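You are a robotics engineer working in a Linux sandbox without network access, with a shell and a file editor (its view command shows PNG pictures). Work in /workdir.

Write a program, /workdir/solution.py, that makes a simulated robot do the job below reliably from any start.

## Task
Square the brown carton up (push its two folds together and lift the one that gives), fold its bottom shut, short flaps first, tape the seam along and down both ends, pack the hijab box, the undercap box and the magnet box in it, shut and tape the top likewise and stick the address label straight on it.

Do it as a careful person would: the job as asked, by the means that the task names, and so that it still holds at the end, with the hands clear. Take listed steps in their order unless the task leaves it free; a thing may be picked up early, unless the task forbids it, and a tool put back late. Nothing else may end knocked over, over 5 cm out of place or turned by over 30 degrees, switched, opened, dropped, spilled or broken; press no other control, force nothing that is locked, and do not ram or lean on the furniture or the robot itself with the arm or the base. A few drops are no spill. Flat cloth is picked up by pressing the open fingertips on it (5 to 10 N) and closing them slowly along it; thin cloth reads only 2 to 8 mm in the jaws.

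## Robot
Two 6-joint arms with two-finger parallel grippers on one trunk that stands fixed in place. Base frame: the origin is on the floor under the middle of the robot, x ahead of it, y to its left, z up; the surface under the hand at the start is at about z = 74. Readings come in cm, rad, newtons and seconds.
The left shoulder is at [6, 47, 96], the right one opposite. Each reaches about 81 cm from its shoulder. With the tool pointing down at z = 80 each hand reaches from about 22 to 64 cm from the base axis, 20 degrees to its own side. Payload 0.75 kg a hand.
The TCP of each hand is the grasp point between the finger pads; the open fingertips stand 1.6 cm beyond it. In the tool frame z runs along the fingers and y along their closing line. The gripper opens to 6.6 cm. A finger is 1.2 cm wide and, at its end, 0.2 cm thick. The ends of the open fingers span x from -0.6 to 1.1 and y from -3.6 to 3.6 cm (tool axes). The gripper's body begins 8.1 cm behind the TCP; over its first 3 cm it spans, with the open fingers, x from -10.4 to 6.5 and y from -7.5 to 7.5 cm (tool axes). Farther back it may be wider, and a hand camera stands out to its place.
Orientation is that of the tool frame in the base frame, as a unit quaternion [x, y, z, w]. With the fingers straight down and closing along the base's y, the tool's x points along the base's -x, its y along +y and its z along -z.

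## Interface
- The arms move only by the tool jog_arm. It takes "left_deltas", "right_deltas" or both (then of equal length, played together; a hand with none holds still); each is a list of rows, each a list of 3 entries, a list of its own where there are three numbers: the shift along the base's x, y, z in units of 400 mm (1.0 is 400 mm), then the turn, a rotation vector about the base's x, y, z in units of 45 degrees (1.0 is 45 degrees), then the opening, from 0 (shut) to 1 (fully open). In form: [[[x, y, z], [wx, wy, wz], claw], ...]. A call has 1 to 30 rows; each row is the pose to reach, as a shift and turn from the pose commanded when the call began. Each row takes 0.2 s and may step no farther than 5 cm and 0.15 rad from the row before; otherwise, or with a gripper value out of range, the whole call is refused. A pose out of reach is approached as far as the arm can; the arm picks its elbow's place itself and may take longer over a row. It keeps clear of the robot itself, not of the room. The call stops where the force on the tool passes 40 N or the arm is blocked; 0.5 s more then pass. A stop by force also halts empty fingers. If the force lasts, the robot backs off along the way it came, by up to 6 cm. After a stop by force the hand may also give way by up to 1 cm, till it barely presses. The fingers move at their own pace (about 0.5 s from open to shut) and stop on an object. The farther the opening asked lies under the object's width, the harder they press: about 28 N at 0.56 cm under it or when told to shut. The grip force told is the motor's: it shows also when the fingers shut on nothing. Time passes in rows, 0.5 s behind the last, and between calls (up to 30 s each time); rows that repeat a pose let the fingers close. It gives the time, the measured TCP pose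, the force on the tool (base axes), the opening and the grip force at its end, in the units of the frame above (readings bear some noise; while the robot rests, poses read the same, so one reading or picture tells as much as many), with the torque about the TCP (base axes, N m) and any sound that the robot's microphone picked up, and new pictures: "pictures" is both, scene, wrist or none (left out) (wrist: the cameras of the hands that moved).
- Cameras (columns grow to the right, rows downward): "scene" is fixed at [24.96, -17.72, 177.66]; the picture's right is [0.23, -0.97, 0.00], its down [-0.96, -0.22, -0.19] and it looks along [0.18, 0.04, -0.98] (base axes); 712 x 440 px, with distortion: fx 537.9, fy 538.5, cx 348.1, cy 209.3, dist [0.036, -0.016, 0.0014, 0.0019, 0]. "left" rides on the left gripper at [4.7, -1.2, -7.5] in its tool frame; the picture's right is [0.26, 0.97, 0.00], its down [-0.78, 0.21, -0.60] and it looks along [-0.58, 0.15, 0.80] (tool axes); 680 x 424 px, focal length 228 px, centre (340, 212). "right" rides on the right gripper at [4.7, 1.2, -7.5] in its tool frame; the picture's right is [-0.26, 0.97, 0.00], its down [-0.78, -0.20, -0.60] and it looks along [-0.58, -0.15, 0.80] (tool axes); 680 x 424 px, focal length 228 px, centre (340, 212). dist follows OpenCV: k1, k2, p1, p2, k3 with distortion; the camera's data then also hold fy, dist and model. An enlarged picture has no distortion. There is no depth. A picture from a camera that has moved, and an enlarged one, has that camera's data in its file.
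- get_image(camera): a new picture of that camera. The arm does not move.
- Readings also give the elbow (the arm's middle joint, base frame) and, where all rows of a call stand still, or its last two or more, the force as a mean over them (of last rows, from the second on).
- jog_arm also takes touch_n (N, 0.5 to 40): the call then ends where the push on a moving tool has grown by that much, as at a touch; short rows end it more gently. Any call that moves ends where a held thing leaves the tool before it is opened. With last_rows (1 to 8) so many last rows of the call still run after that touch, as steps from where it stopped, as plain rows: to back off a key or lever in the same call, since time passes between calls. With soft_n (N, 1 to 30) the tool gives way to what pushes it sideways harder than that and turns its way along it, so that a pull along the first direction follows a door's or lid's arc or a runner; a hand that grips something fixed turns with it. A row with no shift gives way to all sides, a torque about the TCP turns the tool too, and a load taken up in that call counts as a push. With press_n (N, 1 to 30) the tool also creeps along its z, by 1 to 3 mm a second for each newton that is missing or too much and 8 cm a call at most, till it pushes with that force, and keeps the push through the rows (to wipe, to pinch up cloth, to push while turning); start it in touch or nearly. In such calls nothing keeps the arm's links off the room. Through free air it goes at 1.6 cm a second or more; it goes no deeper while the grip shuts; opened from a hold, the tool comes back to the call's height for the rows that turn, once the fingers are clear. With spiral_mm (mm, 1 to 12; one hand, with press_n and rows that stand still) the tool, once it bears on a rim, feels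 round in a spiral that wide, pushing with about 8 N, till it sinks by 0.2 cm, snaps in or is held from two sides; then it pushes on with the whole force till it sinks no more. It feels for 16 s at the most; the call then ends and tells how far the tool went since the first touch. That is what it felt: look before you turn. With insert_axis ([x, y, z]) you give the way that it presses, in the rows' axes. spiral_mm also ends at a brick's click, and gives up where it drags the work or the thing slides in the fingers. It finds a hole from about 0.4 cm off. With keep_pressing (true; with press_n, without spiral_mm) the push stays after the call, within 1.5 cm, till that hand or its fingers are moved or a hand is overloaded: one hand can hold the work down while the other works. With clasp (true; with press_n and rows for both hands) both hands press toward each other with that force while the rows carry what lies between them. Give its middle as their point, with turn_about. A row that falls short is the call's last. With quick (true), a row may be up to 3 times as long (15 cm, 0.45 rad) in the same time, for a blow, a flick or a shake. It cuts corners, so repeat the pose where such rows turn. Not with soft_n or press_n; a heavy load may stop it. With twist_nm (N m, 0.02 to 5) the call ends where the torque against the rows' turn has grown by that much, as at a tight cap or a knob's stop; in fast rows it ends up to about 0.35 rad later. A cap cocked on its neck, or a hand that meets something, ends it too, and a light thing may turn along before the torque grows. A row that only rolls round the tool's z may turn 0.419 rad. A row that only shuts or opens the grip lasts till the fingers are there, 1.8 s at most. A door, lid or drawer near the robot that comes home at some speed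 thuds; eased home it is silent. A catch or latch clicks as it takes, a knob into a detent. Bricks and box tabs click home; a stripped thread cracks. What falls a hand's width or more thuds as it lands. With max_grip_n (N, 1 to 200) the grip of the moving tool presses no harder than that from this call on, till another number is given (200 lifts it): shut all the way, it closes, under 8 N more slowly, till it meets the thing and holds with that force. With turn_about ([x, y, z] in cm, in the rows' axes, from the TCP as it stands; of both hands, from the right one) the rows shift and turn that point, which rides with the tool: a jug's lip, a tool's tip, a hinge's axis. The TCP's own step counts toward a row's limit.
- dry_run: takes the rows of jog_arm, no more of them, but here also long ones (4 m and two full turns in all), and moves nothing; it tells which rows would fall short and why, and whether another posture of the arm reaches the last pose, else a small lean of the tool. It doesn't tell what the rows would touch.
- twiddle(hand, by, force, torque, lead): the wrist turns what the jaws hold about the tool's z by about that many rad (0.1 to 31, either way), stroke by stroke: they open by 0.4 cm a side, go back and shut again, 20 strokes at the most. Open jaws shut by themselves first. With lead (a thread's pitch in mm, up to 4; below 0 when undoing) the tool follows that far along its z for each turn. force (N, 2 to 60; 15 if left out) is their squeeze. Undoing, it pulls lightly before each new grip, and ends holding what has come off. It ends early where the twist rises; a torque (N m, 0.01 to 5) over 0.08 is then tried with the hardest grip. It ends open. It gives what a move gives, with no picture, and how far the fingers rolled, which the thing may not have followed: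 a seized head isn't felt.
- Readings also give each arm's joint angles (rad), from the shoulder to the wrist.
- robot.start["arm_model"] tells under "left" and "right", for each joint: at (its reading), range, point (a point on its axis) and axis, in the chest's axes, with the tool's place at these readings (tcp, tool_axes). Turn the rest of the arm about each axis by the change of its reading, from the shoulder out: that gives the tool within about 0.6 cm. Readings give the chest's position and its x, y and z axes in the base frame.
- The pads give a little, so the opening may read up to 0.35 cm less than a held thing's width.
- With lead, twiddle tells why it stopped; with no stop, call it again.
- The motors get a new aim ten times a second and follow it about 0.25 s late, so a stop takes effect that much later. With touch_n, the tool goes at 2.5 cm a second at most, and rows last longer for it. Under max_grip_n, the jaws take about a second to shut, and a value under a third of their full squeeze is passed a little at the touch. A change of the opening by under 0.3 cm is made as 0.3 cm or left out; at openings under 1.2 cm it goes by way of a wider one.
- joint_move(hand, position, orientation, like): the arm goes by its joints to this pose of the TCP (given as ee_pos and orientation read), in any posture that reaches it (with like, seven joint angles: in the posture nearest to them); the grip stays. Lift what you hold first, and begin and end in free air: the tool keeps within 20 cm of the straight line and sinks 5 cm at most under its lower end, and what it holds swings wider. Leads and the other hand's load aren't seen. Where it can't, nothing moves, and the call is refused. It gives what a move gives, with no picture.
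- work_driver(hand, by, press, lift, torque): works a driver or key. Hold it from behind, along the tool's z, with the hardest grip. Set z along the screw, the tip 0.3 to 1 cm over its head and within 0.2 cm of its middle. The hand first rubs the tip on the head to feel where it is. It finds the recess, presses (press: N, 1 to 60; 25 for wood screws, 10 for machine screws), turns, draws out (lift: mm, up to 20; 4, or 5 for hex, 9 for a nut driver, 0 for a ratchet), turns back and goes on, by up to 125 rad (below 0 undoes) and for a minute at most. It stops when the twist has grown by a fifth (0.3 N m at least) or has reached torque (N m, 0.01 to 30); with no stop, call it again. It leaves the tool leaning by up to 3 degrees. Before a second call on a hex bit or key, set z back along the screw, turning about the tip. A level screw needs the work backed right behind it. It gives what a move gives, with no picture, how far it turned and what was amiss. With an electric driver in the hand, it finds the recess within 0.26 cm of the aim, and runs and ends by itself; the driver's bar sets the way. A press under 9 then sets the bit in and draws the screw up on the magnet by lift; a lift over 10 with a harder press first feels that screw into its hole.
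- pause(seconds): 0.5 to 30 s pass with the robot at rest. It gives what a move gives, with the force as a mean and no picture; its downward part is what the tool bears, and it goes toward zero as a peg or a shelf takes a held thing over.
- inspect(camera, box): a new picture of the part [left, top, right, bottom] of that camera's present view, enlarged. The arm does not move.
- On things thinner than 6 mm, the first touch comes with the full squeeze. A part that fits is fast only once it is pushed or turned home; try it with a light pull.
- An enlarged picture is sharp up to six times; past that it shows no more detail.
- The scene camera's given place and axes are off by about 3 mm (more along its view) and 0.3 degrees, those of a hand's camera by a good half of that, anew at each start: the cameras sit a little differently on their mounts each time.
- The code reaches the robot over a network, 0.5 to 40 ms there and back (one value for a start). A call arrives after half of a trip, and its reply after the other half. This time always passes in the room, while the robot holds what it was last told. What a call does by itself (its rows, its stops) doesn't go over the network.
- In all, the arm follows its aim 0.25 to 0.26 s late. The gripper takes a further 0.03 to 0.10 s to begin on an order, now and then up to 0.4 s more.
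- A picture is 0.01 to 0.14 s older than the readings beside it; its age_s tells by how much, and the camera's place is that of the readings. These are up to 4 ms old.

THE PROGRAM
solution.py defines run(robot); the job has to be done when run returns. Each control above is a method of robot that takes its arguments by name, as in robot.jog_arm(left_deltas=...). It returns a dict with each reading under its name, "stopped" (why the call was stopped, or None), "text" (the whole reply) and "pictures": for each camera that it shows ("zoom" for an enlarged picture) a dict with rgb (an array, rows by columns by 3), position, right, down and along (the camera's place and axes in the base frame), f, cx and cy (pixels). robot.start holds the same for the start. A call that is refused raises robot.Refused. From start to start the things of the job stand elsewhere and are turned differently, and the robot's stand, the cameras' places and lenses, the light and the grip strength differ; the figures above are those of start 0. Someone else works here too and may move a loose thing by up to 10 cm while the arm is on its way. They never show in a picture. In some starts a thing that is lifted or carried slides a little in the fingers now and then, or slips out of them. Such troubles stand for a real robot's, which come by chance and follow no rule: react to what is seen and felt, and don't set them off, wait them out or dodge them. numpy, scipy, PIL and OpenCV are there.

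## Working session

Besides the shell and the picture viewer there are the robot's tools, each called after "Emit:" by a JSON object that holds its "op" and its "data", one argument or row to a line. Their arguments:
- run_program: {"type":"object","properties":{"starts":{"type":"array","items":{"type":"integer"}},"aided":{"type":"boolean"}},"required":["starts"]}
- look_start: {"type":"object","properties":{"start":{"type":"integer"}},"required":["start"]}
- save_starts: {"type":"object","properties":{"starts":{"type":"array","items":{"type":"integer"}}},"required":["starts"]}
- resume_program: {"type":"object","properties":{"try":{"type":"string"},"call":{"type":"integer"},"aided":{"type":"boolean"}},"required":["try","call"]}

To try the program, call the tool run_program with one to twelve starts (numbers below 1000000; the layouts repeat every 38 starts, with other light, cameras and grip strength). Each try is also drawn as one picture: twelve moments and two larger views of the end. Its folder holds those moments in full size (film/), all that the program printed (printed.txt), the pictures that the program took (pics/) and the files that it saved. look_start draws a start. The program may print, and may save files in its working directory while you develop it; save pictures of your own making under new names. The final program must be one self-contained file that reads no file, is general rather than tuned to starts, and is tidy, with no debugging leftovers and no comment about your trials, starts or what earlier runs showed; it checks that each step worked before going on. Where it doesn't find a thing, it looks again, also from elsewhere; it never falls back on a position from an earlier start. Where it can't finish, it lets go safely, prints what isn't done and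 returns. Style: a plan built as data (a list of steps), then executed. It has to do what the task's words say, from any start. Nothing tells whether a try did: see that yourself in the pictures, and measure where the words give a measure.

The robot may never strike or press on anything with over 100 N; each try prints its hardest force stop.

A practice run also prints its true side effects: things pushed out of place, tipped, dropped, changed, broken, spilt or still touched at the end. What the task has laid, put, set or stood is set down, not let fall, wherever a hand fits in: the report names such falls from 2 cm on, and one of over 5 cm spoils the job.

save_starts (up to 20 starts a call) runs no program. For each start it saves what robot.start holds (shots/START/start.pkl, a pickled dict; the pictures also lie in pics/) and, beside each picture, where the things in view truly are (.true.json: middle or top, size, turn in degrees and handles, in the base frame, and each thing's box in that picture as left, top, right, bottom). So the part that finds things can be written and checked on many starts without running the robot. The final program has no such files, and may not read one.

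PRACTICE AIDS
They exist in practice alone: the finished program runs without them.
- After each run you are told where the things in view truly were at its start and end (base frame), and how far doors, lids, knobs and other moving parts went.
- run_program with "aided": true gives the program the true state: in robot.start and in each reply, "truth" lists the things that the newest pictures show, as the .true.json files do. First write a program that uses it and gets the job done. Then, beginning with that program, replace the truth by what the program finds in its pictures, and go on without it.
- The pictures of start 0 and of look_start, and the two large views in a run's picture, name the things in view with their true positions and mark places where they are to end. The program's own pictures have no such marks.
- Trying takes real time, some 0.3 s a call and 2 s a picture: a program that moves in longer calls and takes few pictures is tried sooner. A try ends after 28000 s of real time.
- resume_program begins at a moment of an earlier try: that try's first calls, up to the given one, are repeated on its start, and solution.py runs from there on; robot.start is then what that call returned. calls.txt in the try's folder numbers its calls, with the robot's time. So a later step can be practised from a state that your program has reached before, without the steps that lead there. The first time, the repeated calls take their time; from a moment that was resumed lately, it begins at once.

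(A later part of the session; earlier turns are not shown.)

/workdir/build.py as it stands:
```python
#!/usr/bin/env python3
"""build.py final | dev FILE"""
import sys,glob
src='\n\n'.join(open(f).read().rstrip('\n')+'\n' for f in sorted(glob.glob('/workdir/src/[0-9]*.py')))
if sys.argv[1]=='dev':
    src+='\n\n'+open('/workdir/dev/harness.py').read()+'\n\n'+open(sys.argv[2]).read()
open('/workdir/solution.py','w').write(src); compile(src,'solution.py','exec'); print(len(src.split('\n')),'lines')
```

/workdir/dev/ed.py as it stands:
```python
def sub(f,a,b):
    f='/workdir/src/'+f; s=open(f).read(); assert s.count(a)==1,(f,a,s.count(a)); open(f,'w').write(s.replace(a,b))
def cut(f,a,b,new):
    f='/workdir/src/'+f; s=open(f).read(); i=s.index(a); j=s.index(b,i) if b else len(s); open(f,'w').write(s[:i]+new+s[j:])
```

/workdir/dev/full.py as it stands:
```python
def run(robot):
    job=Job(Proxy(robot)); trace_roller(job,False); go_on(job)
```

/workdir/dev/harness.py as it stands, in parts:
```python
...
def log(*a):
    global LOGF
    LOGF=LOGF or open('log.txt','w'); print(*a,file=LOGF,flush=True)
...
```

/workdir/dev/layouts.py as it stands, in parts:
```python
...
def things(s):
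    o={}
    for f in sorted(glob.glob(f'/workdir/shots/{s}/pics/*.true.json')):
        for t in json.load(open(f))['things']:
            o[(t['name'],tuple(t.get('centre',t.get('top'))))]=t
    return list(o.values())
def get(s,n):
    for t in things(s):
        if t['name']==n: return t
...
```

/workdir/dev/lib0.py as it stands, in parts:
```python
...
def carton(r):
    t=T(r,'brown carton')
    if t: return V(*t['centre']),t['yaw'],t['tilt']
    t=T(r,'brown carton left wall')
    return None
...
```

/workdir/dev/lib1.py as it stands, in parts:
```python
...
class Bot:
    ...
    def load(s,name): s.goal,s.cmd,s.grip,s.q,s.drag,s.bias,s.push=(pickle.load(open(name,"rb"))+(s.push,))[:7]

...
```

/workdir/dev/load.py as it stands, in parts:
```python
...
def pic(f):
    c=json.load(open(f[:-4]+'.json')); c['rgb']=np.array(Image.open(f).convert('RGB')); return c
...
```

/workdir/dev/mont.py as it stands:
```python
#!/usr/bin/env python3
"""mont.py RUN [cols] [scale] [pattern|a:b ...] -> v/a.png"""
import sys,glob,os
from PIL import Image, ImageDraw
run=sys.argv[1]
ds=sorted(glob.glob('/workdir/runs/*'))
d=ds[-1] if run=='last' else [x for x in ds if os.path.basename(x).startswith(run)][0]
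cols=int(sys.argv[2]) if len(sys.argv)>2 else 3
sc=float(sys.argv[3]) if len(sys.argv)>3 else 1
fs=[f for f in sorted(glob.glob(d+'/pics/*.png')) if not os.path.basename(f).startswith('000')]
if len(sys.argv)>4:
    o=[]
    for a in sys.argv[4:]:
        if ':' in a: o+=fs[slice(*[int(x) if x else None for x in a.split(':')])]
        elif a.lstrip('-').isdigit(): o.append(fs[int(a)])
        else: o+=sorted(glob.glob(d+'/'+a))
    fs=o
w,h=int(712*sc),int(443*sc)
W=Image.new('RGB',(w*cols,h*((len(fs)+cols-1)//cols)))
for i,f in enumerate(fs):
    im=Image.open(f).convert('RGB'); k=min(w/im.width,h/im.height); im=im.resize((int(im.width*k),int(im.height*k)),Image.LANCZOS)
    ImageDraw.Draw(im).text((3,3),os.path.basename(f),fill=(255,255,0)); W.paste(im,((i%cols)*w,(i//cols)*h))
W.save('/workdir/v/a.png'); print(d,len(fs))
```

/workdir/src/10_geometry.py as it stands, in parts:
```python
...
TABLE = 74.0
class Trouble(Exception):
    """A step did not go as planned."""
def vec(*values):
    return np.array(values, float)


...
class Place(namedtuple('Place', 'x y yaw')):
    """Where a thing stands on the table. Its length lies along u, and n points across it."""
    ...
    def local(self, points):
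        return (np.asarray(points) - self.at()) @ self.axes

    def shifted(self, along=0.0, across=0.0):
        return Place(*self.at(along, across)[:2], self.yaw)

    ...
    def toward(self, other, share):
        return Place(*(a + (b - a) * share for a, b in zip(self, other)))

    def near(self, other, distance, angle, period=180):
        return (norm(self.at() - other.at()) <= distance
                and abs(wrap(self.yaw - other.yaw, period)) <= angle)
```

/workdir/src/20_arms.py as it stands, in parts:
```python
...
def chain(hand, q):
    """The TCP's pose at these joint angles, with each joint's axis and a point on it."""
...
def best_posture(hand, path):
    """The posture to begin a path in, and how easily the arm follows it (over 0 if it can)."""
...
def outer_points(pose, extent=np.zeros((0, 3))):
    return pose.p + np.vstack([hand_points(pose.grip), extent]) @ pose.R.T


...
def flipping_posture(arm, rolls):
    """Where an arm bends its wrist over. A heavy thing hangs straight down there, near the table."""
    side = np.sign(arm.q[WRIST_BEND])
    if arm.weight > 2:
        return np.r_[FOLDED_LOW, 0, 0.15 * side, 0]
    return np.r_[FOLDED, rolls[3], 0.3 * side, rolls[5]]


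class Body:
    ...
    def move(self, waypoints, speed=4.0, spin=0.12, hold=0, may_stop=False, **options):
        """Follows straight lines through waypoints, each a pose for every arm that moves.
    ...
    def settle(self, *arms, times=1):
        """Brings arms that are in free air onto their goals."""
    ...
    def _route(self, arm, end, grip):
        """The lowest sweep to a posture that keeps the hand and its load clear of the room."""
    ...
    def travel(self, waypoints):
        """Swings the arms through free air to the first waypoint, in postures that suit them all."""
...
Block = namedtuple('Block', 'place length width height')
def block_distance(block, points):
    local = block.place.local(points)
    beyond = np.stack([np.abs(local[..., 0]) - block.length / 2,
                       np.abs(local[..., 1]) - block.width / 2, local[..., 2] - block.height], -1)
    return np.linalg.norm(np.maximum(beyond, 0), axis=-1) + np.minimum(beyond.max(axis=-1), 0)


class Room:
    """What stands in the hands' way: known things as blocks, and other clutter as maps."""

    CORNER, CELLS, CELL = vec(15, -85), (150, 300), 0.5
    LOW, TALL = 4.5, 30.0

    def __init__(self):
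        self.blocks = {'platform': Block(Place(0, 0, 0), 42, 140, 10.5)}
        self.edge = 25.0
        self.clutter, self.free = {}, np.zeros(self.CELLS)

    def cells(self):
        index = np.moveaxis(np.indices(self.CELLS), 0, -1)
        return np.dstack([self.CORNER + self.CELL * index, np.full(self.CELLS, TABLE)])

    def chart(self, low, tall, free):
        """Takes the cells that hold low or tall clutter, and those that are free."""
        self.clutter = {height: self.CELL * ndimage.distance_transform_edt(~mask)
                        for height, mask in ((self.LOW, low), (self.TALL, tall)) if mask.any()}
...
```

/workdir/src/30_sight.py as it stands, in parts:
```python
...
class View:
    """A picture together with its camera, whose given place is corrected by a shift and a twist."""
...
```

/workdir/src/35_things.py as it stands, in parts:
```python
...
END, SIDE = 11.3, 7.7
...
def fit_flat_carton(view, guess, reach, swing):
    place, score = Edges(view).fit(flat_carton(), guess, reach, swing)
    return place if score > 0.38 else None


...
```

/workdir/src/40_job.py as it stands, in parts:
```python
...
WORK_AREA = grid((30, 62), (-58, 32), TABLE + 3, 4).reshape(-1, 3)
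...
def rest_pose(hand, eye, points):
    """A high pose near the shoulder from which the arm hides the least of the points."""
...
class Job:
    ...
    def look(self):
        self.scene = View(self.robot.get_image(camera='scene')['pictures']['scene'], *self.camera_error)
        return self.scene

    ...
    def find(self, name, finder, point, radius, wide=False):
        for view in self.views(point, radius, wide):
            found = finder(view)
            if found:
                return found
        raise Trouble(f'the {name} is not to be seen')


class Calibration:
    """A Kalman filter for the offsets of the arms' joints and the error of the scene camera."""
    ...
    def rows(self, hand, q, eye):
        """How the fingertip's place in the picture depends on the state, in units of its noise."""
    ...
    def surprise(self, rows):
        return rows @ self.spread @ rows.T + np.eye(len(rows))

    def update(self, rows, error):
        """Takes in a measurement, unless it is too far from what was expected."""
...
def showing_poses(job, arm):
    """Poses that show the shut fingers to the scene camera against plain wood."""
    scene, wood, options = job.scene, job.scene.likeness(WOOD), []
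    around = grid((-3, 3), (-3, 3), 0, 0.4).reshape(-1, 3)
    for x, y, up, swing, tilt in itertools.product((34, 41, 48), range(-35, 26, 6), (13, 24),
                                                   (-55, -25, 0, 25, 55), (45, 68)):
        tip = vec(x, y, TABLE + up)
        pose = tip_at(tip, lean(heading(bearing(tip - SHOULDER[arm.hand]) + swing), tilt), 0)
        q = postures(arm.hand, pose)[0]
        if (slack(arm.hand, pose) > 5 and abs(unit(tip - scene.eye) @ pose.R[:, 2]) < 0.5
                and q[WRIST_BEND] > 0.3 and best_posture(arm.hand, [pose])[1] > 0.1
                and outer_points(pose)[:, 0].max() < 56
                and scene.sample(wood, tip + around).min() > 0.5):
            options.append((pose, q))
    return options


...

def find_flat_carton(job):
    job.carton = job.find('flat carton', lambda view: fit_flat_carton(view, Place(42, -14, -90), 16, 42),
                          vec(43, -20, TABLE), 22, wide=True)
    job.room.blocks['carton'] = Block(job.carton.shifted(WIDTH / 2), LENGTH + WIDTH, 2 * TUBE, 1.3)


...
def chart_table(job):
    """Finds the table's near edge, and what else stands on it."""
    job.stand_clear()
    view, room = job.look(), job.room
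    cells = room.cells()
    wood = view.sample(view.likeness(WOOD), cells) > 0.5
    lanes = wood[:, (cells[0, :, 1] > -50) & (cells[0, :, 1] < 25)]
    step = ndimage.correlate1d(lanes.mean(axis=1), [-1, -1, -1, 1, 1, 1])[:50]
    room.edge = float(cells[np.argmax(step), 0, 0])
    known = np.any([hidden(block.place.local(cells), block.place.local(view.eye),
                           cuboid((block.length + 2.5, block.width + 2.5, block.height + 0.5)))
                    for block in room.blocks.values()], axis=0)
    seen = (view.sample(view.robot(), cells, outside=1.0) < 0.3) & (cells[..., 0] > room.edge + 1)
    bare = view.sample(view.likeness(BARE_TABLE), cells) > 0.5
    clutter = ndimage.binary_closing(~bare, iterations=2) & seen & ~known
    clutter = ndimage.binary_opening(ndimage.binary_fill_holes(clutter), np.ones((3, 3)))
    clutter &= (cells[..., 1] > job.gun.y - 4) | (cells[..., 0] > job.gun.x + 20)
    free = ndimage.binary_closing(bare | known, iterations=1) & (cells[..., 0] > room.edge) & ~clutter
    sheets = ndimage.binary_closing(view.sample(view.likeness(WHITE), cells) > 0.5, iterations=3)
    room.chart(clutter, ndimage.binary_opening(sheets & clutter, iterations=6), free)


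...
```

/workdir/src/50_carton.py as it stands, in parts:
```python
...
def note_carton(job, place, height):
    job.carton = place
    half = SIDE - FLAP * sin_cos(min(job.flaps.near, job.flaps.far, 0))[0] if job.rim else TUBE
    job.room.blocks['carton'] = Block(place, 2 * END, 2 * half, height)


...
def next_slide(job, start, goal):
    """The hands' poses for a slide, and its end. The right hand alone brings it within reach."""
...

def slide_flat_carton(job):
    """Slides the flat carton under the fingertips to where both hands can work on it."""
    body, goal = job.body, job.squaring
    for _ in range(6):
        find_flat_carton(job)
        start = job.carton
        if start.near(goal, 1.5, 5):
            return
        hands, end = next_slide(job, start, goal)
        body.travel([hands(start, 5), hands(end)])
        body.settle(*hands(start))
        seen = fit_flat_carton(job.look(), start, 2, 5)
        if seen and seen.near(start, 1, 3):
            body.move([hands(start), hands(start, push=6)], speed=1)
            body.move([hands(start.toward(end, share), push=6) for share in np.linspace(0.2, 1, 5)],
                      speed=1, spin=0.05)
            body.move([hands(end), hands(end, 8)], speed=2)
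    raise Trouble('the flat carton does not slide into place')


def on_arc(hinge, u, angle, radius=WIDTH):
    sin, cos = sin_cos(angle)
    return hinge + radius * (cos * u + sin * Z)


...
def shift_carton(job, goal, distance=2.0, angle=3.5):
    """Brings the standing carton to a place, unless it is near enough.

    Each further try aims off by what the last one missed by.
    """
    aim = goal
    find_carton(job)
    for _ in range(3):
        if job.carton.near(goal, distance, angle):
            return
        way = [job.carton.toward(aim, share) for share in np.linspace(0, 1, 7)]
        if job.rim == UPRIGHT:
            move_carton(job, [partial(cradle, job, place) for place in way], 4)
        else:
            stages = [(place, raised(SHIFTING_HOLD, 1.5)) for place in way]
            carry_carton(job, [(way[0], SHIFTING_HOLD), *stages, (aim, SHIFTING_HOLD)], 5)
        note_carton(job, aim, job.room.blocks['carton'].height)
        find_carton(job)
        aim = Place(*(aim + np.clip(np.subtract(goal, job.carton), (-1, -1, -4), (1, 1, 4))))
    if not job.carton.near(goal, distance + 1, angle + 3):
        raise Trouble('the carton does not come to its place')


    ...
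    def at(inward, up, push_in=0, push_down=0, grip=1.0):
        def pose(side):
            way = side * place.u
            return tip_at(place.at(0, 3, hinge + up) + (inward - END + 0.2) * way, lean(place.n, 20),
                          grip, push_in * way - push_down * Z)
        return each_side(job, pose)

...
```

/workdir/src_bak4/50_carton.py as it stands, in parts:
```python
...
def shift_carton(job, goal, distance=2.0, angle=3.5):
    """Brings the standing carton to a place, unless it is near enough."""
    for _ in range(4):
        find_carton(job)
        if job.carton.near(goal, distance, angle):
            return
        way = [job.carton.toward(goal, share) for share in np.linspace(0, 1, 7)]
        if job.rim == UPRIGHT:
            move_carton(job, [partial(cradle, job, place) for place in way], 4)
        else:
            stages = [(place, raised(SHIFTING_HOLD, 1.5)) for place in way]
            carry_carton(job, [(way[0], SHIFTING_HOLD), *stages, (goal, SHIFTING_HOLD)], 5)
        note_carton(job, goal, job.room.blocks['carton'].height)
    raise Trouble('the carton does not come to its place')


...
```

```bash
cd /workdir; python dev/mont.py 130_start6 4 0.45 'pics/0[0-5]*zoom.png'; sed -n '1,50p' runs/130_start6/calls.txt | grep -v "get_image\|inspect" | tr '\n' ';' | cut -c1-900
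```

```text
/workdir/runs/130_start6 10
1 3.0 s jog_arm;3 5.9 s jog_arm;4 7.3 s joint_move;5 10.0 s jog_arm;6 10.7 s jog_arm;8 13.8 s jog_arm;9 14.5 s jog_arm;11 17.3 s jog_arm;12 18.0 s jog_arm;14 21.0 s jog_arm;15 22.4 s joint_move;16 25.8 s jog_arm;17 26.5 s jog_arm;19 31.6 s jog_arm;20 32.3 s jog_arm;22 36.3 s jog_arm;23 40.6 s jog_arm;24 41.3 s jog_arm;26 42.9 s jog_arm;27 43.6 s jog_arm;29 46.3 s jog_arm;30 47.0 s jog_arm;32 52.6 s jog_arm;33 53.9 s joint_move;34 57.3 s jog_arm;35 58.1 s jog_arm;37 61.7 s jog_arm;38 63.1 s joint_move;39 68.1 s jog_arm;40 68.8 s jog_arm;42 73.3 s jog_arm;44 79.3 s jog_arm;46 82.1 s jog_arm;48 85.2 s jog_arm;
```

View /workdir/v/a.png

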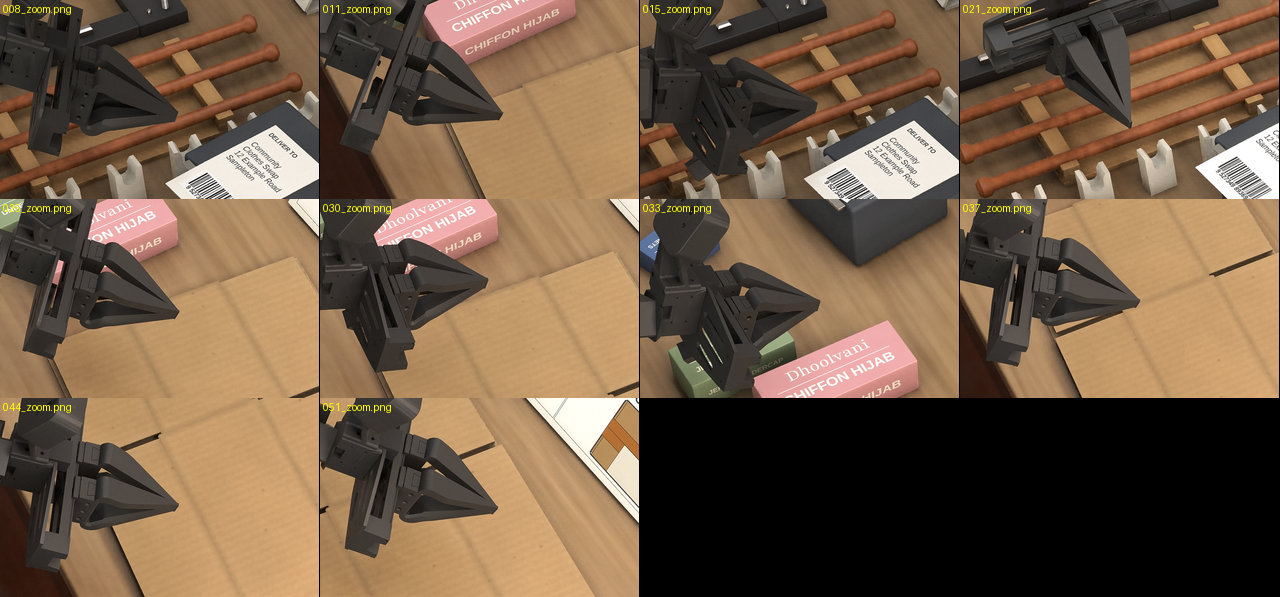

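```bash
cd /workdir; cat > dev/t64.py <<'E'
from load import *
class U(pickle.Unpickler):
    def persistent_load(s,n): return globals()[n]
calls,job=U(open('/workdir/runs/130_start6/state_s0.pkl','rb')).load()
job.scene=View(pic('/workdir/runs/130_start6/pics/002_scene.png'))
feeder=Block(Place(51.4,20.8,9).shifted(2.6),12,12,7.5)
cal=Calibration(); arm=job.left; opts=showing_poses(job,arm); print(len(opts))
pose=rest_pose('left',job.scene.eye,WORK_AREA); arm.q=best_posture('left',[pose])[0]; arm.goal=pose._replace(grip=1)
for _ in range(7):
    g=[np.linalg.det(cal.surprise(cal.rows('left',q,job.scene.eye))) for _,q in opts]; pose,q=opts.pop(int(np.argmax(g)))
    end=best_posture('left',[pose])[0]; ends=[end]
    if end[4]*arm.q[4]<0: f=flipping_posture(arm,end if arm.q[4]>0 else arm.q); ends=[f,end]
    for e in ends:
        r=job.body._route(arm,e,0); print('   route',len(r),round(min(block_distance(feeder,outer_points(p)).min() for p in r),1),round(min(outer_points(p)[:,2].min() for p in r)-TABLE,1))
        arm.q=e.copy(); arm.goal=chain('left',e)[0]._replace(grip=0)
        if e is not end: arm.q[4]*=-1
    print(pose.p,end); cal.update(cal.rows('left',end,job.scene.eye),np.zeros(3))
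E
cd dev; python t64.py; python - <<'E'
from load import *
import collections
for s in range(38):
    T=things(s); c=get(s,'brown carton') ; i=get(s,'brown carton inside'); l=get(s,'leaflet'); a=get(s,'address label'); g=get(s,'red tape gun')
    print(s,i and (i.get('top'),i['yaw']),l and (l['centre'],l['yaw']),a and (a['centre'][:2],a['yaw']),g and (g['centre'][:2],g['yaw']))
E
```

```text
45
   route 10 27.9 30.8
   route 12 4.9 10.1
[46.69 25.69 87.6 ] [ 0.48  0.32  2.4  -0.   -0.77 -0.  ]
   route 12 5.1 10.1
[ 32.89 -16.02  87.6 ] [ 1.32  0.87  1.25  1.42 -0.56 -1.14]
   route 11 4.7 9.8
[46.52 25.07 87.6 ] [ 0.76  0.38  2.29  0.94 -0.86 -0.41]
   route 12 8.2 12.9
   route 13 7.2 10.1
[40.93 26.48 87.6 ] [ 0.06  0.44  2.14  1.45  1.19 -2.54]
   route 22 1.3 7.8
[ 39.8  -16.12  87.6 ] [ 1.22  0.98  1.03 -1.54  0.54  1.78]
   route 8 17.8 13.0
[39.93 13.37 99.13] [ 0.95  0.07  1.92 -0.78  0.62  1.15]
   route 8 18.5 24.8
   route 12 8.0 10.1
[39.53 25.18 87.6 ] [ 0.91  0.28  2.5   0.94 -0.95 -0.31]
0 ([41.9, -24.9, 81.8], -86.0) None ([56.4, 12.7], -126.0) None
1 ([43.3, -6.6, 81.8], -75.0) None ([69.2, 20.1], -93.0) None
2 ([32.1, -14.9, 81.8], -84.0) None ([53.0, 20.3], -111.0) None
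3 ([39.5, -15.5, 81.8], -90.0) None ([56.0, 14.0], -90.0) None
4 ([41.6, -7.6, 81.8], -78.0) None ([54.8, 30.6], -94.0) None
5 ([51.8, -10.2, 81.8], -141.0) None ([66.2, 14.8], -83.0) None
6 ([39.6, -17.8, 81.8], -94.0) None ([51.5, 20.5], -80.0) None
7 ([32.1, -13.9, 81.8], -75.0) None ([58.7, 20.7], -55.0) None
8 ([41.5, -10.6, 81.8], -109.0) None ([57.9, 20.6], -95.0) None
9 ([39.5, -10.5, 81.8], -90.0) None ([56.0, 19.0], -90.0) None
10 ([34.4, -12.6, 81.8], -86.0) None ([57.0, 12.6], -98.0) None
11 ([37.8, -9.2, 81.8], -58.0) None ([64.2, 25.5], -115.0) None
12 ([38.6, -12.2, 81.8], -113.0) None ([50.7, 20.2], -63.0) None
13 ([35.0, -13.9, 81.8], -82.0) None ([52.8, 24.0], -79.0) None
14 ([45.9, -21.7, 81.8], -71.0) None ([60.0, 1.2], -82.0) None
15 ([44.5, -10.5, 81.8], -90.0) None ([61.0, 19.0], -90.0) None
16 ([39.7, -25.1, 81.8], -90.0) None ([56.0, 9.0], -90.0) None
17 ([34.0, -7.9, 81.8], -91.0) None ([53.6, 12.3], -80.0) None
18 ([41.0, -10.2, 81.8], -105.0) None ([60.8, 11.4], -65.0) None
19 ([32.3, -12.4, 81.8], -87.0) None ([56.5, 14.9], -87.0) None
20 ([43.9, -12.8, 81.8], -94.0) None ([56.0, 19.0], -90.0) None
21 ([43.9, -11.1, 81.8], -87.0) None ([57.5, 21.8], -73.0) None
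22 ([34.2, -7.5, 81.8], -85.0) None ([60.0, 24.3], -60.0) None
23 ([40.4, -20.1, 81.8], -74.0) None ([63.5, 9.8], -90.0) None
24 ([46.2, -21.5, 81.8], -86.0) None ([53.6, 11.0], -67.0) None
25 ([29.7, -24.3, 81.8], -82.0) None ([58.3, 12.4], -89.0) None
26 ([44.8, -8.7, 81.8], -80.0) None ([63.2, 29.5], -126.0) ([55.2, -40.5], 15.0)
27 ([42.8, -11.8, 81.8], -102.0) None ([64.3, 12.9], -100.0) None
28 ([38.3, -14.2, 81.8], -60.0) None ([54.3, 21.8], -58.0) None
29 ([40.9, -7.4, 81.8], -99.0) None ([65.0, 16.7], -92.0) None
30 ([36.1, -10.3, 81.8], -80.0) None ([63.4, 16.5], -124.0) None
31 ([49.4, -15.9, 81.8], -95.0) None ([57.4, 16.4], -119.0) None
32 ([28.6, -23.5, 81.8], -85.0) None ([58.0, 12.1], -64.0) None
33 ([39.5, -10.5, 81.8], -90.0) None ([56.0, 19.0], -90.0) None
34 ([43.8, -9.4, 81.8], -128.0) None ([58.6, 20.6], -124.0) None
35 ([34.3, -21.4, 81.8], -79.0) None ([56.0, 1.4], -97.0) None
36 ([43.6, -18.3, 81.8], -93.0) None ([63.0, 6.8], -80.0) ([48.6, -53.3], 2.0)
37 ([39.2, -29.0, 81.8], -102.0) None ([54.3, 2.0], -71.0) None
```

```bash
cd /workdir/dev; python - <<'E'
from ed import *
f='40_job.py'
cut(f,"def find_flat_carton(job):","    job.room.blocks['carton']",'''def find_flat_carton(job):
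    guess = job.carton or Place(43, -16, -100)
    job.carton = job.find('flat carton', lambda view: fit_flat_carton(view, guess, 18, 50),
                          vec(43, -20, TABLE), 22, wide=True)
''')
sub(f,"range(-35, 26, 6), (13, 24),","range(-35, 26, 6), (15, 25),")
sub(f,"""    view, room = job.look(), job.room
    cells = room.cells()
""","""    view, room = job.look(), job.room
    room.blocks = {name: block for name, block in room.blocks.items() if name not in Room.UNSEEN}
    cells = room.cells()
""")
f='20_arms.py'
sub(f,"""    LOW, TALL = 4.5, 30.0

    def __init__(self):
        self.blocks = {'platform': Block(Place(0, 0, 0), 42, 140, 10.5)}
""","""    LOW, TALL = 4.5, 30.0
    UNSEEN = {'unseen near': Block(Place(55, 0, 0), 60, 180, 9.5),
              'unseen far': Block(Place(75, 0, 0), 28, 180, TALL)}

    def __init__(self):
        self.blocks = {'platform': Block(Place(0, 0, 0), 42, 140, 10.5), **self.UNSEEN}
""")
f='50_carton.py'
cut(f,"def slide_flat_carton(job):","def on_arc(",'''def aimed_off(aim, goal, reached):
    """Where to aim next for a goal, after aiming like this has brought a thing that far."""
    return Place(*(aim + np.clip(np.subtract(goal, reached), (-1, -1, -5), (1, 1, 5))))


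def slide_flat_carton(job):
    """Slides the flat carton under the fingertips to where both hands can work on it."""
    body, goal, aim = job.body, job.squaring, job.squaring
    find_flat_carton(job)
    for _ in range(7):
        start = job.carton
        if start.near(goal, 1.5, 5):
            return
        hands, end = next_slide(job, start, aim)
        body.travel([hands(start, 5), hands(end)])
        body.settle(*hands(start))
        seen = fit_flat_carton(job.look(), start, 2, 5)
        stayed = seen and seen.near(start, 1.2, 3)
        if stayed:
            body.move([hands(start), hands(start, push=6)], speed=1)
            body.move([hands(start.toward(end, share), push=6) for share in np.linspace(0.2, 1, 5)],
                      speed=1, spin=0.05)
            body.move([hands(end), hands(end, 8)], speed=2)
        find_flat_carton(job)
        if stayed and end is aim:
            aim = aimed_off(aim, goal, job.carton)
    if not job.carton.near(goal, 2.5, 7):
        raise Trouble('the flat carton does not slide into place')


''')
sub(f,"        aim = Place(*(aim + np.clip(np.subtract(goal, job.carton), (-1, -1, -4), (1, 1, 4))))\n","        aim = aimed_off(aim, goal, job.carton)\n")
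sub(f,'''    """Brings the standing carton to a place, unless it is near enough.

    Each further try aims off by what the last one missed by.
    """
''','''    """Brings the standing carton to a place, unless it is near enough."""
''')
E
cat > t65.py <<'E'
from load import *
import time
for s in range(38):
    i=get(s,'brown carton inside'); v=View(start(s)['pictures']['scene']); t=time.time()
    r=fit_flat_carton(v,Place(43,-16,-100),18,50)
    T=Place(*i['top'][:2],i['yaw']).shifted(0,4.5)
    print(s,None if r is None else (np.round(T.local(r.at())[:2],1),round(r.yaw-T.yaw)),round(time.time()-t,1),end=' | ')
E
python t65.py
```

```text
0 (array([ -0. , -16.3]), -3) 4.4 | 1 (array([-0.5,  0. ]), 0) 4.0 | 2 (array([ 0.1, -0. ]), 0) 3.6 | 3 (array([0.3, 0.3]), 0) 3.9 | 4 (array([ 0.5, -0.3]), 0) 3.8 | 5 (array([ 0.4, -0.3]), 0) 3.7 | 6 (array([0.6, 0.2]), -1) 3.4 | 7 (array([ 0.5, -0.3]), -1) 3.8 | 8 (array([-0.1, -0.8]), 0) 3.8 | 9 (array([0.9, 0.3]), 0) 3.5 | 10 (array([-0.1, -0.3]), 1) 3.7 | 11 (array([-0.2, -0.3]), -1) 4.0 | 12 (array([ 0.1, -1.3]), 0) 3.8 | 13 (array([-0.4, -0.6]), 1) 4.0 | 14 (array([ 0.4, -0.1]), 0) 3.9 | 15 (array([-0.7, -0.2]), 0) 3.9 | 16 (array([-0. ,  0.2]), 2) 3.7 | 17 (array([ 0.5, -0.6]), 1) 3.3 | 18 (array([0.1, 0.3]), 1) 3.6 | 19 (array([-0.4,  0.4]), 0) 3.5 | 20 (array([-0.7,  0.6]), 0) 4.0 | 21 (array([-0.3,  0.1]), -1) 3.6 | 22 (array([ 0.5, -0.2]), 1) 3.8 | 23 (array([-1.1, -0.5]), 1) 3.9 | 24 (array([-0.5, -0.1]), 0) 3.9 | 25 (array([ 0.4, -0.3]), -1) 3.9 | 26 (array([-0.3, -0.5]), 0) 4.1 | 27 (array([-0.2, -0. ]), 0) 4.2 | 28 (array([-0.4,  0.8]), -1) 4.3 | 29 (array([0.5, 0.1]), -1) 4.3 | 30 (array([ 0.1, -0.2]), 1) 4.0 | 31 (array([0.1, 0.4]), 0) 4.3 | 32 (array([-1. ,  0.3]), 0) 4.0 | 33 (array([0.4, 0. ]), 0) 4.0 | 34 (array([0.1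, 0.3]), -1) 3.8 | 35 (array([0.5, 0.9]), 0) 3.7 | 36 (array([0.2, 0.1]), -1) 3.3 | 37 (array([0.8, 0.4]), 1) 3.8 | 
```

```bash
cd /workdir; python build.py dev dev/full.py; cat > sm <<'E'
#!/bin/bash
# sm run : compact summary of all starts of a run
for d in /workdir/runs/$1*; do echo "$(basename $d): $(grep -c . $d/log.txt) lines; $(grep '^END' $d/log.txt | cut -c1-80)"; grep -E '^(XX|>>)|!!' $d/log.txt | grep -Ev 'heard: (rip|snap)$' | awk '/^>>/{s=$2" "$(NF-2);next}{print "  [" s "] " $0}' | sed -E "s/; the commanded pose is now the measured one//g; s/ \(the readings are from after the stop\)//g; s/the force on the tool passed its limit at 40 N/F40/g; s/'//g; s/ +/ /g" | cut -c1-${2:-150} | head -${3:-12}; done
E
chmod +x sm
```

```text
2859 lines
```

Emit:
{"op": "run_program", "data": {
  "starts": [3,5,6,7],
  "aided": true
}}

```text
start 3: the program ran to its end; ended at 963 s after 585 calls; force stops 0; side effects: none; picture: runs/131_start3/film.png
truly, at the start (base frame, cm): brown carton middle [44.0, -15.5, 74.2], turned -90.0 degrees; hijab box middle [32.8, 5.4, 75.9], turned -3.0 degrees; brown carton inside top [39.5, -15.5, 81.8], turned -90.0 degrees; undercap box middle [52.5, 1.5, 75.7], turned -29.0 degrees; magnet box middle [30.3, 22.7, 75.3], turned 153.0 degrees; address label middle [56.0, 14.0, 81.5], turned -90.0 degrees; brown carton left bottom flap middle [35.5, -12.0, 74.8], turned to 0.0 degrees (shut 90.0, open 0.0); brown carton front bottom flap middle [35.1, -15.5, 74.2], turned to 0.0 degrees (shut 90.0, open 0.0); brown carton left wall middle [44.0, -12.0, 74.8], turned to 2.0 degrees (shut 90.0, open 0.0); brown carton back bottom flap middle [35.1, -30.5, 75.1], turned to 0.0 degrees (shut 90.0,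 open 0.0); rung bracket middle [32.5, 30.5, 76.1], turned -94.0 degrees; rung bracket middle [38.3, 30.5, 76.1], turned -90.0 degrees; brown carton back wall middle [44.0, -30.5, 75.1], turned to 178.0 degrees (shut 90.0, open 0.0); rung bracket middle [44.1, 30.5, 76.1], turned -86.0 degrees; label feeder middle [58.6, 14.0, 77.7], turned -90.0 degrees; brown carton left top flap middle [52.5, -12.0, 74.8], turned to 0.0 degrees (shut 90.0, open 0.0)
truly, at the end (base frame, cm): brown carton middle [30.6, -9.7, 86.6], turned -53.0 degrees; hijab box middle [45.6, 24.2, 75.9], turned 12.0 degrees; brown carton inside top [36.7, -5.2, 91.1], turned -53.0 degrees; undercap box middle [32.2, 23.1, 75.7], turned 177.0 degrees; magnet box middle [57.5, 25.1, 75.3], turned 86.0 degrees; address label middle [56.0, 14.0, 81.5], turned -90.0 degrees; rung bracket middle [32.5, 30.5, 76.1], turned -94.0 degrees; rung bracket middle [38.3, 30.5, 76.1], turned -90.0 degrees; rung bracket middle [44.1, 30.5, 76.1], turned -86.0 degrees; rung middle [46.5, 35.7, 75.9], turned 0.0 degrees; rung middle [46.5, 40.5, 75.9], turned 0.0 degrees; rung middle [46.5, 45.3, 75.9], turned 0.0 degrees; rung rest middle [46.5, 40.5, 75.0], turned -90.0 degrees; red tape gun middle [51.5, -59.9, 76.9], turned 99.0 degrees; rung bracket middle [49.9, 30.5, 76.1], turned -94.0 degrees; brown carton left wall middle [30.1, 3.8, 86.6], turned to 89.7 degrees (shut 90.0, open 0.0)
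truly, parts that move: brown carton left bottom flap turns from 90 (shut) to 0 (open) degrees: 0 at the start, 0 to 154.7 on the way, 91.7 at the end; brown carton front bottom flap turns from 90 (shut) to 0 (open) degrees: 0 at the start, -1.5 to 90.6 on the way, 53.4 at the end; brown carton left wall turns from 90 (shut) to 0 (open) degrees: 2 at the start, 2 to 135 on the way, 89.7 at the end; brown carton back bottom flap turns from 90 (shut) to 0 (open) degrees: 0 at the start, -1.5 to 90.6 on the way, 53.2 at the end; brown carton back wall turns from 90 (shut) to 0 (open) degrees: 178 at the start, 45 to 178 on the way, 90.3 at the end; brown carton left top flap turns from 90 (shut) to 0 (open) degrees: 0 at the start, 0 to 0 on the way, -0 at the end; brown carton back top flap turns from 90 (shut) to 0 (open) degrees: 0 at the start, 0 to 3.4 on the way, 1.7 at the end; brown carton front top flap turns from 90 (shut) to 0 (open) degrees: 0 at the start, -1.7 to 1.4 on the way, 0.1 at the end
Trying to tape the bottom: the tape gun does not come up.
Trying to tape the bottom: the tape gun does not come up.
Trying to tape the bottom: the tape gun does not come up.
Trying to tape the bottom: the tape gun does not come up.
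UNDONE tape the bottom

start 5: the program ran to its end; ended at 586 s after 320 calls; force stops 0; side effects: none; picture: runs/131_start5/film.png
truly, at the start (base frame, cm): hijab box middle [34.0, 11.6, 75.9], turned -94.0 degrees; brown carton inside top [51.8, -10.2, 81.8], turned -141.0 degrees; undercap box middle [34.0, 25.9, 75.7], turned -97.0 degrees; magnet box middle [54.8, 19.0, 75.3], turned 121.0 degrees; address label middle [66.2, 14.8, 81.5], turned -83.0 degrees; brown carton back wall middle [43.1, -23.1, 75.1], turned to 178.0 degrees (shut 90.0, open 0.0); brown carton back bottom flap middle [37.4, -16.2, 75.1], turned to 0.0 degrees (shut 90.0, open 0.0); brown carton right bottom flap middle [35.0, -18.7, 74.4], turned to -0.0 degrees (shut 90.0, open 0.0); brown carton back top flap middle [48.7, -30.0, 75.1], turned to 0.0 degrees (shut 90.0, open 0.0); brown carton front bottom flap middle [49.0, -6.7, 74.2], turned to 0.0 degrees (shut 90.0, open 0.0); rung bracket middle [37.5, 35.5, 76.1], turned -94.0 degrees; brown carton left wall middle [57.4, -11.4, 74.8], turned to 2.0 degrees (shut 90.0, open 0.0); brown carton left bottom flap middle [52.0, -4.8, 74.8], turned to 0.0 degrees (shut 90.0, open 0.0); rung bracket middle [43.3, 35.5, 76.1], turned -90.0 degrees; brown carton front top flap middle [60.3, -20.5, 74.2], turned to 0.0 degrees (shut 90.0, open 0.0); brown carton left top flap middle [62.8, -18.0, 74.8], turned to 0.0 degrees (shut 90.0, open 0.0)
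truly, at the end (base frame, cm): hijab box middle [57.0, 29.2, 75.9], turned 163.0 degrees; brown carton inside top [38.1, -6.2, 81.8], turned -153.0 degrees; undercap box middle [34.0, 25.9, 75.7], turned -97.0 degrees; magnet box middle [54.8, 19.0, 75.3], turned 121.0 degrees; address label middle [66.2, 14.8, 81.5], turned -83.0 degrees; rung bracket middle [37.5, 35.5, 76.1], turned -94.0 degrees; rung bracket middle [43.3, 35.5, 76.1], turned -90.0 degrees; rung bracket middle [49.1, 35.5, 76.1], turned -86.0 degrees; rung middle [51.5, 40.7, 75.9], turned 0.0 degrees; rung middle [51.5, 45.5, 75.9], turned 0.0 degrees; rung bracket middle [54.9, 35.5, 76.1], turned -94.0 degrees; brown carton back top flap middle [30.7, -24.8, 75.1], turned to 0.0 degrees (shut 90.0, open 0.0); rung rest middle [51.5, 45.5, 75.0], turned -90.0 degrees; rung middle [51.5, 50.3, 75.9], turned 0.0 degrees; red tape gun middle [57.9, -43.0, 76.9], turned 6.0 degrees
truly, parts that move: brown carton back wall turns from 90 (shut) to 0 (open) degrees: 178 at the start, 178 to 178 on the way, 178 at the end; brown carton back bottom flap turns from 90 (shut) to 0 (open) degrees: 0 at the start, 0 to 0 on the way, 0 at the end; brown carton right bottom flap turns from 90 (shut) to 0 (open) degrees: -0 at the start, -0 to -0 on the way, -0 at the end; brown carton back top flap turns from 90 (shut) to 0 (open) degrees: 0 at the start, 0 to 0 on the way, 0 at the end; brown carton front bottom flap turns from 90 (shut) to 0 (open) degrees: 0 at the start, 0 to 0.1 on the way, 0.1 at the end; brown carton left wall turns from 90 (shut) to 0 (open) degrees: 2 at the start, 2 to 2 on the way, 2 at the end; brown carton left bottom flap turns from 90 (shut) to 0 (open) degrees: 0 at the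 start, 0 to 0 on the way, 0 at the end; brown carton front top flap turns from 90 (shut) to 0 (open) degrees: 0 at the start, 0 to 0.1 on the way, 0.1 at the end
Trying to square the carton up: the flat carton does not slide into place.
Trying to square the carton up: the flat carton does not slide into place.
Trying to square the carton up: the flat carton does not slide into place.
Trying to square the carton up: the flat carton does not slide into place.
UNDONE square the carton up

start 6: the program ran to its end; ended at 1607 s after 860 calls; force stops 0; side effects: none; picture: runs/131_start6/film.png
truly, at the start (base frame, cm): brown carton middle [44.1, -18.1, 74.2], turned -94.0 degrees; hijab box middle [41.7, 1.1, 75.9], turned 2.0 degrees; brown carton inside top [39.6, -17.8, 81.8], turned -94.0 degrees; undercap box middle [35.1, 8.3, 75.7], turned 3.0 degrees; magnet box middle [36.0, 23.7, 75.3], turned -159.0 degrees; address label middle [51.5, 20.5, 81.5], turned -80.0 degrees; brown carton back wall middle [42.9, -33.1, 75.1], turned to 178.0 degrees (shut 90.0, open 0.0); brown carton back top flap middle [51.8, -33.8, 75.1], turned to 0.0 degrees (shut 90.0, open 0.0); brown carton right wall middle [42.7, -36.6, 74.4], turned to 2.0 degrees (shut 90.0, open 0.0); brown carton back bottom flap middle [34.1, -32.4, 75.1], turned to 0.0 degrees (shut 90.0, open 0.0); brown carton right top flap middle [51.1, -37.2, 74.4], turned to -0.0 degrees (shut 90.0, open 0.0); brown carton front top flap middle [52.9, -18.8, 74.2], turned to 0.0 degrees (shut 90.0, open 0.0); brown carton left wall middle [44.3, -14.6, 74.8], turned to 2.0 degrees (shut 90.0, open 0.0); brown carton left top flap middle [52.8, -15.3, 74.8], turned to 0.0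 degrees (shut 90.0, open 0.0); brown carton right bottom flap middle [34.2, -36.0, 74.4], turned to -0.0 degrees (shut 90.0, open 0.0); brown carton front bottom flap middle [35.2, -17.5, 74.2], turned to 0.0 degrees (shut 90.0, open 0.0)
truly, at the end (base frame, cm): brown carton middle [41.1, -4.1, 79.2], turned -48.0 degrees; address label middle [37.4, -7.7, 84.6], turned -136.0 degrees; rung bracket middle [32.5, 30.5, 76.1], turned -94.0 degrees; rung bracket middle [38.3, 30.5, 76.1], turned -90.0 degrees; brown carton back top flap middle [32.2, -11.5, 84.3], turned to 89.9 degrees (shut 90.0, open 0.0); rung bracket middle [44.1, 30.5, 76.1], turned -86.0 degrees; brown carton back wall middle [29.4, -14.1, 79.2], turned to 88.2 degrees (shut 90.0, open 0.0); rung middle [46.5, 35.7, 75.9], turned 0.0 degrees; rung middle [46.5, 40.5, 75.9], turned 0.0 degrees; brown carton left top flap middle [30.2, -3.7, 83.8], turned to 92.0 degrees (shut 90.0, open 0.0); rung middle [46.5, 45.3, 75.9], turned 0.0 degrees; rung rest middle [46.5, 40.5, 75.0], turned -90.0 degrees; rung bracket middle [49.9, 30.5, 76.1], turned -94.0 degrees; brown carton left wall middle [27.7, -0.8, 79.2], turned to 91.8 degrees (shut 90.0, open 0.0); brown carton right top flap middle [40.3, -14.5, 83.9], turned to 90.4 degrees (shut 90.0, open 0.0); brown carton front top flap middle [38.3, -6.7, 84.3], turned to 90.0 degrees (shut 90.0, open 0.0)
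truly, parts that move: brown carton back wall turns from 90 (shut) to 0 (open) degrees: 178 at the start, 45 to 178 on the way, 88.2 at the end; brown carton back top flap turns from 90 (shut) to 0 (open) degrees: 0 at the start, -76 to 90.2 on the way, 89.9 at the end; brown carton right wall turns from 90 (shut) to 0 (open) degrees: 2 at the start, 2 to 135 on the way, 91.8 at the end; brown carton back bottom flap turns from 90 (shut) to 0 (open) degrees: 0 at the start, -1.5 to 90.8 on the way, 90 at the end; brown carton right top flap turns from 90 (shut) to 0 (open) degrees: -0 at the start, -0 to 150.4 on the way, 90.4 at the end; brown carton front top flap turns from 90 (shut) to 0 (open) degrees: 0 at the start, -74.9 to 90.4 on the way, 90 at the end; brown carton left wall turns from 90 (shut) to 0 (open) degrees: 2 at the start, 2 to 135 on the way, 91.8 at the end; brown carton left top flap turns from 90 (shut) to 0 (open) degrees: 0 at the start, -1.3 to 152.3 on the way, 92 at the end
Trying to move the boxes out of the way: the hijab box is no longer where it was.
Trying to tape the bottom: the tape gun is caught on the carton.
Trying to tape the bottom: the tape does not cover the seam and both ends.
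Trying to stick the label on: the label does not hang from the fingers.
ALL DONE

start 7: the program ran to its end; ended at 901 s after 545 calls; force stops 0; side effects: none; picture: runs/131_start7/film.png
truly, at the start (base frame, cm): brown carton middle [36.4, -12.8, 74.2], turned -75.0 degrees; hijab box middle [46.8, 6.5, 75.9], turned 2.0 degrees; brown carton inside top [32.1, -13.9, 81.8], turned -75.0 degrees; undercap box middle [31.0, 15.3, 75.7], turned -136.0 degrees; magnet box middle [43.4, 21.4, 75.3], turned -15.0 degrees; address label middle [58.7, 20.7, 81.5], turned -55.0 degrees; brown carton back wall middle [40.2, -27.3, 75.1], turned to 178.0 degrees (shut 90.0, open 0.0); brown carton left wall middle [35.5, -9.4, 74.8], turned to 2.0 degrees (shut 90.0, open 0.0); brown carton front bottom flap middle [27.8, -15.0, 74.2], turned to 0.0 degrees (shut 90.0, open 0.0); brown carton front top flap middle [45.0, -10.5, 74.2], turned to 0.0 degrees (shut 90.0, open 0.0); brown carton back bottom flap middle [31.6, -29.5, 75.1], turned to 0.0 degrees (shut 90.0, open 0.0); brown carton left bottom flap middle [27.3, -11.5, 74.8], turned to 0.0 degrees (shut 90.0, open 0.0); brown carton back top flap middle [48.8, -25.0, 75.1], turned to 0.0 degrees (shut 90.0, open 0.0); brown carton left top flap middle [43.7, -7.2, 74.8], turned to 0.0 degrees (shut 90.0, open 0.0); rung bracket middle [32.5, 35.5, 76.1], turned -94.0 degrees; rung bracket middle [38.3, 35.5, 76.1], turned -90.0 degrees
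truly, at the end (base frame, cm): brown carton middle [29.1, -7.2, 86.6], turned -53.0 degrees; hijab box middle [42.5, 29.0, 75.9], turned 15.0 degrees; brown carton inside top [35.3, -2.6, 91.1], turned -53.0 degrees; undercap box middle [30.6, 23.0, 75.7], turned -105.0 degrees; magnet box middle [46.8, 22.0, 75.3], turned -16.0 degrees; address label middle [58.7, 20.7, 81.5], turned -55.0 degrees; rung bracket middle [38.3, 35.5, 76.1], turned -90.0 degrees; rung bracket middle [44.1, 35.5, 76.1], turned -86.0 degrees; rung middle [46.5, 40.7, 75.9], turned 0.0 degrees; brown carton left wall middle [28.7, 6.1, 86.6], turned to 88.2 degrees (shut 90.0, open 0.0); brown carton left bottom flap middle [30.9, 3.0, 91.4], turned to 88.4 degrees (shut 90.0, open 0.0); rung middle [46.5, 45.5, 75.9], turned 0.0 degrees; red tape gun middle [51.5, -49.7, 76.9], turned 8.0 degrees; rung bracket middle [49.9, 35.5, 76.1], turned -94.0 degrees; brown carton right bottom flap middle [39.9, -8.6, 91.4], turned to 88.9 degrees (shut 90.0, open 0.0); brown carton right wall middle [42.1, -11.8, 86.6], turned to 88.2 degrees (shut 90.0, open 0.0)
truly, parts that move: brown carton back wall turns from 90 (shut) to 0 (open) degrees: 178 at the start, 45 to 178 on the way, 91.8 at the end; brown carton left wall turns from 90 (shut) to 0 (open) degrees: 2 at the start, 2 to 135 on the way, 88.2 at the end; brown carton front bottom flap turns from 90 (shut) to 0 (open) degrees: 0 at the start, -1.5 to 90.3 on the way, 53.2 at the end; brown carton front top flap turns from 90 (shut) to 0 (open) degrees: 0 at the start, -1 to 1.6 on the way, 1.1 at the end; brown carton back bottom flap turns from 90 (shut) to 0 (open) degrees: 0 at the start, -1.4 to 90.3 on the way, 53.3 at the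 end; brown carton left bottom flap turns from 90 (shut) to 0 (open) degrees: 0 at the start, 0 to 152 on the way, 88.4 at the end; brown carton back top flap turns from 90 (shut) to 0 (open) degrees: 0 at the start, 0 to 3.8 on the way, 2.1 at the end; brown carton left top flap turns from 90 (shut) to 0 (open) degrees: 0 at the start, 0 to 0 on the way, -0 at the end
Trying to tape the bottom: the tape gun does not come up.
Trying to tape the bottom: the tape gun does not come up.
Trying to tape the bottom: the tape gun has slid in the fingers.
Trying to tape the bottom: the tape gun has slid in the fingers.
UNDONE tape the bottom
```

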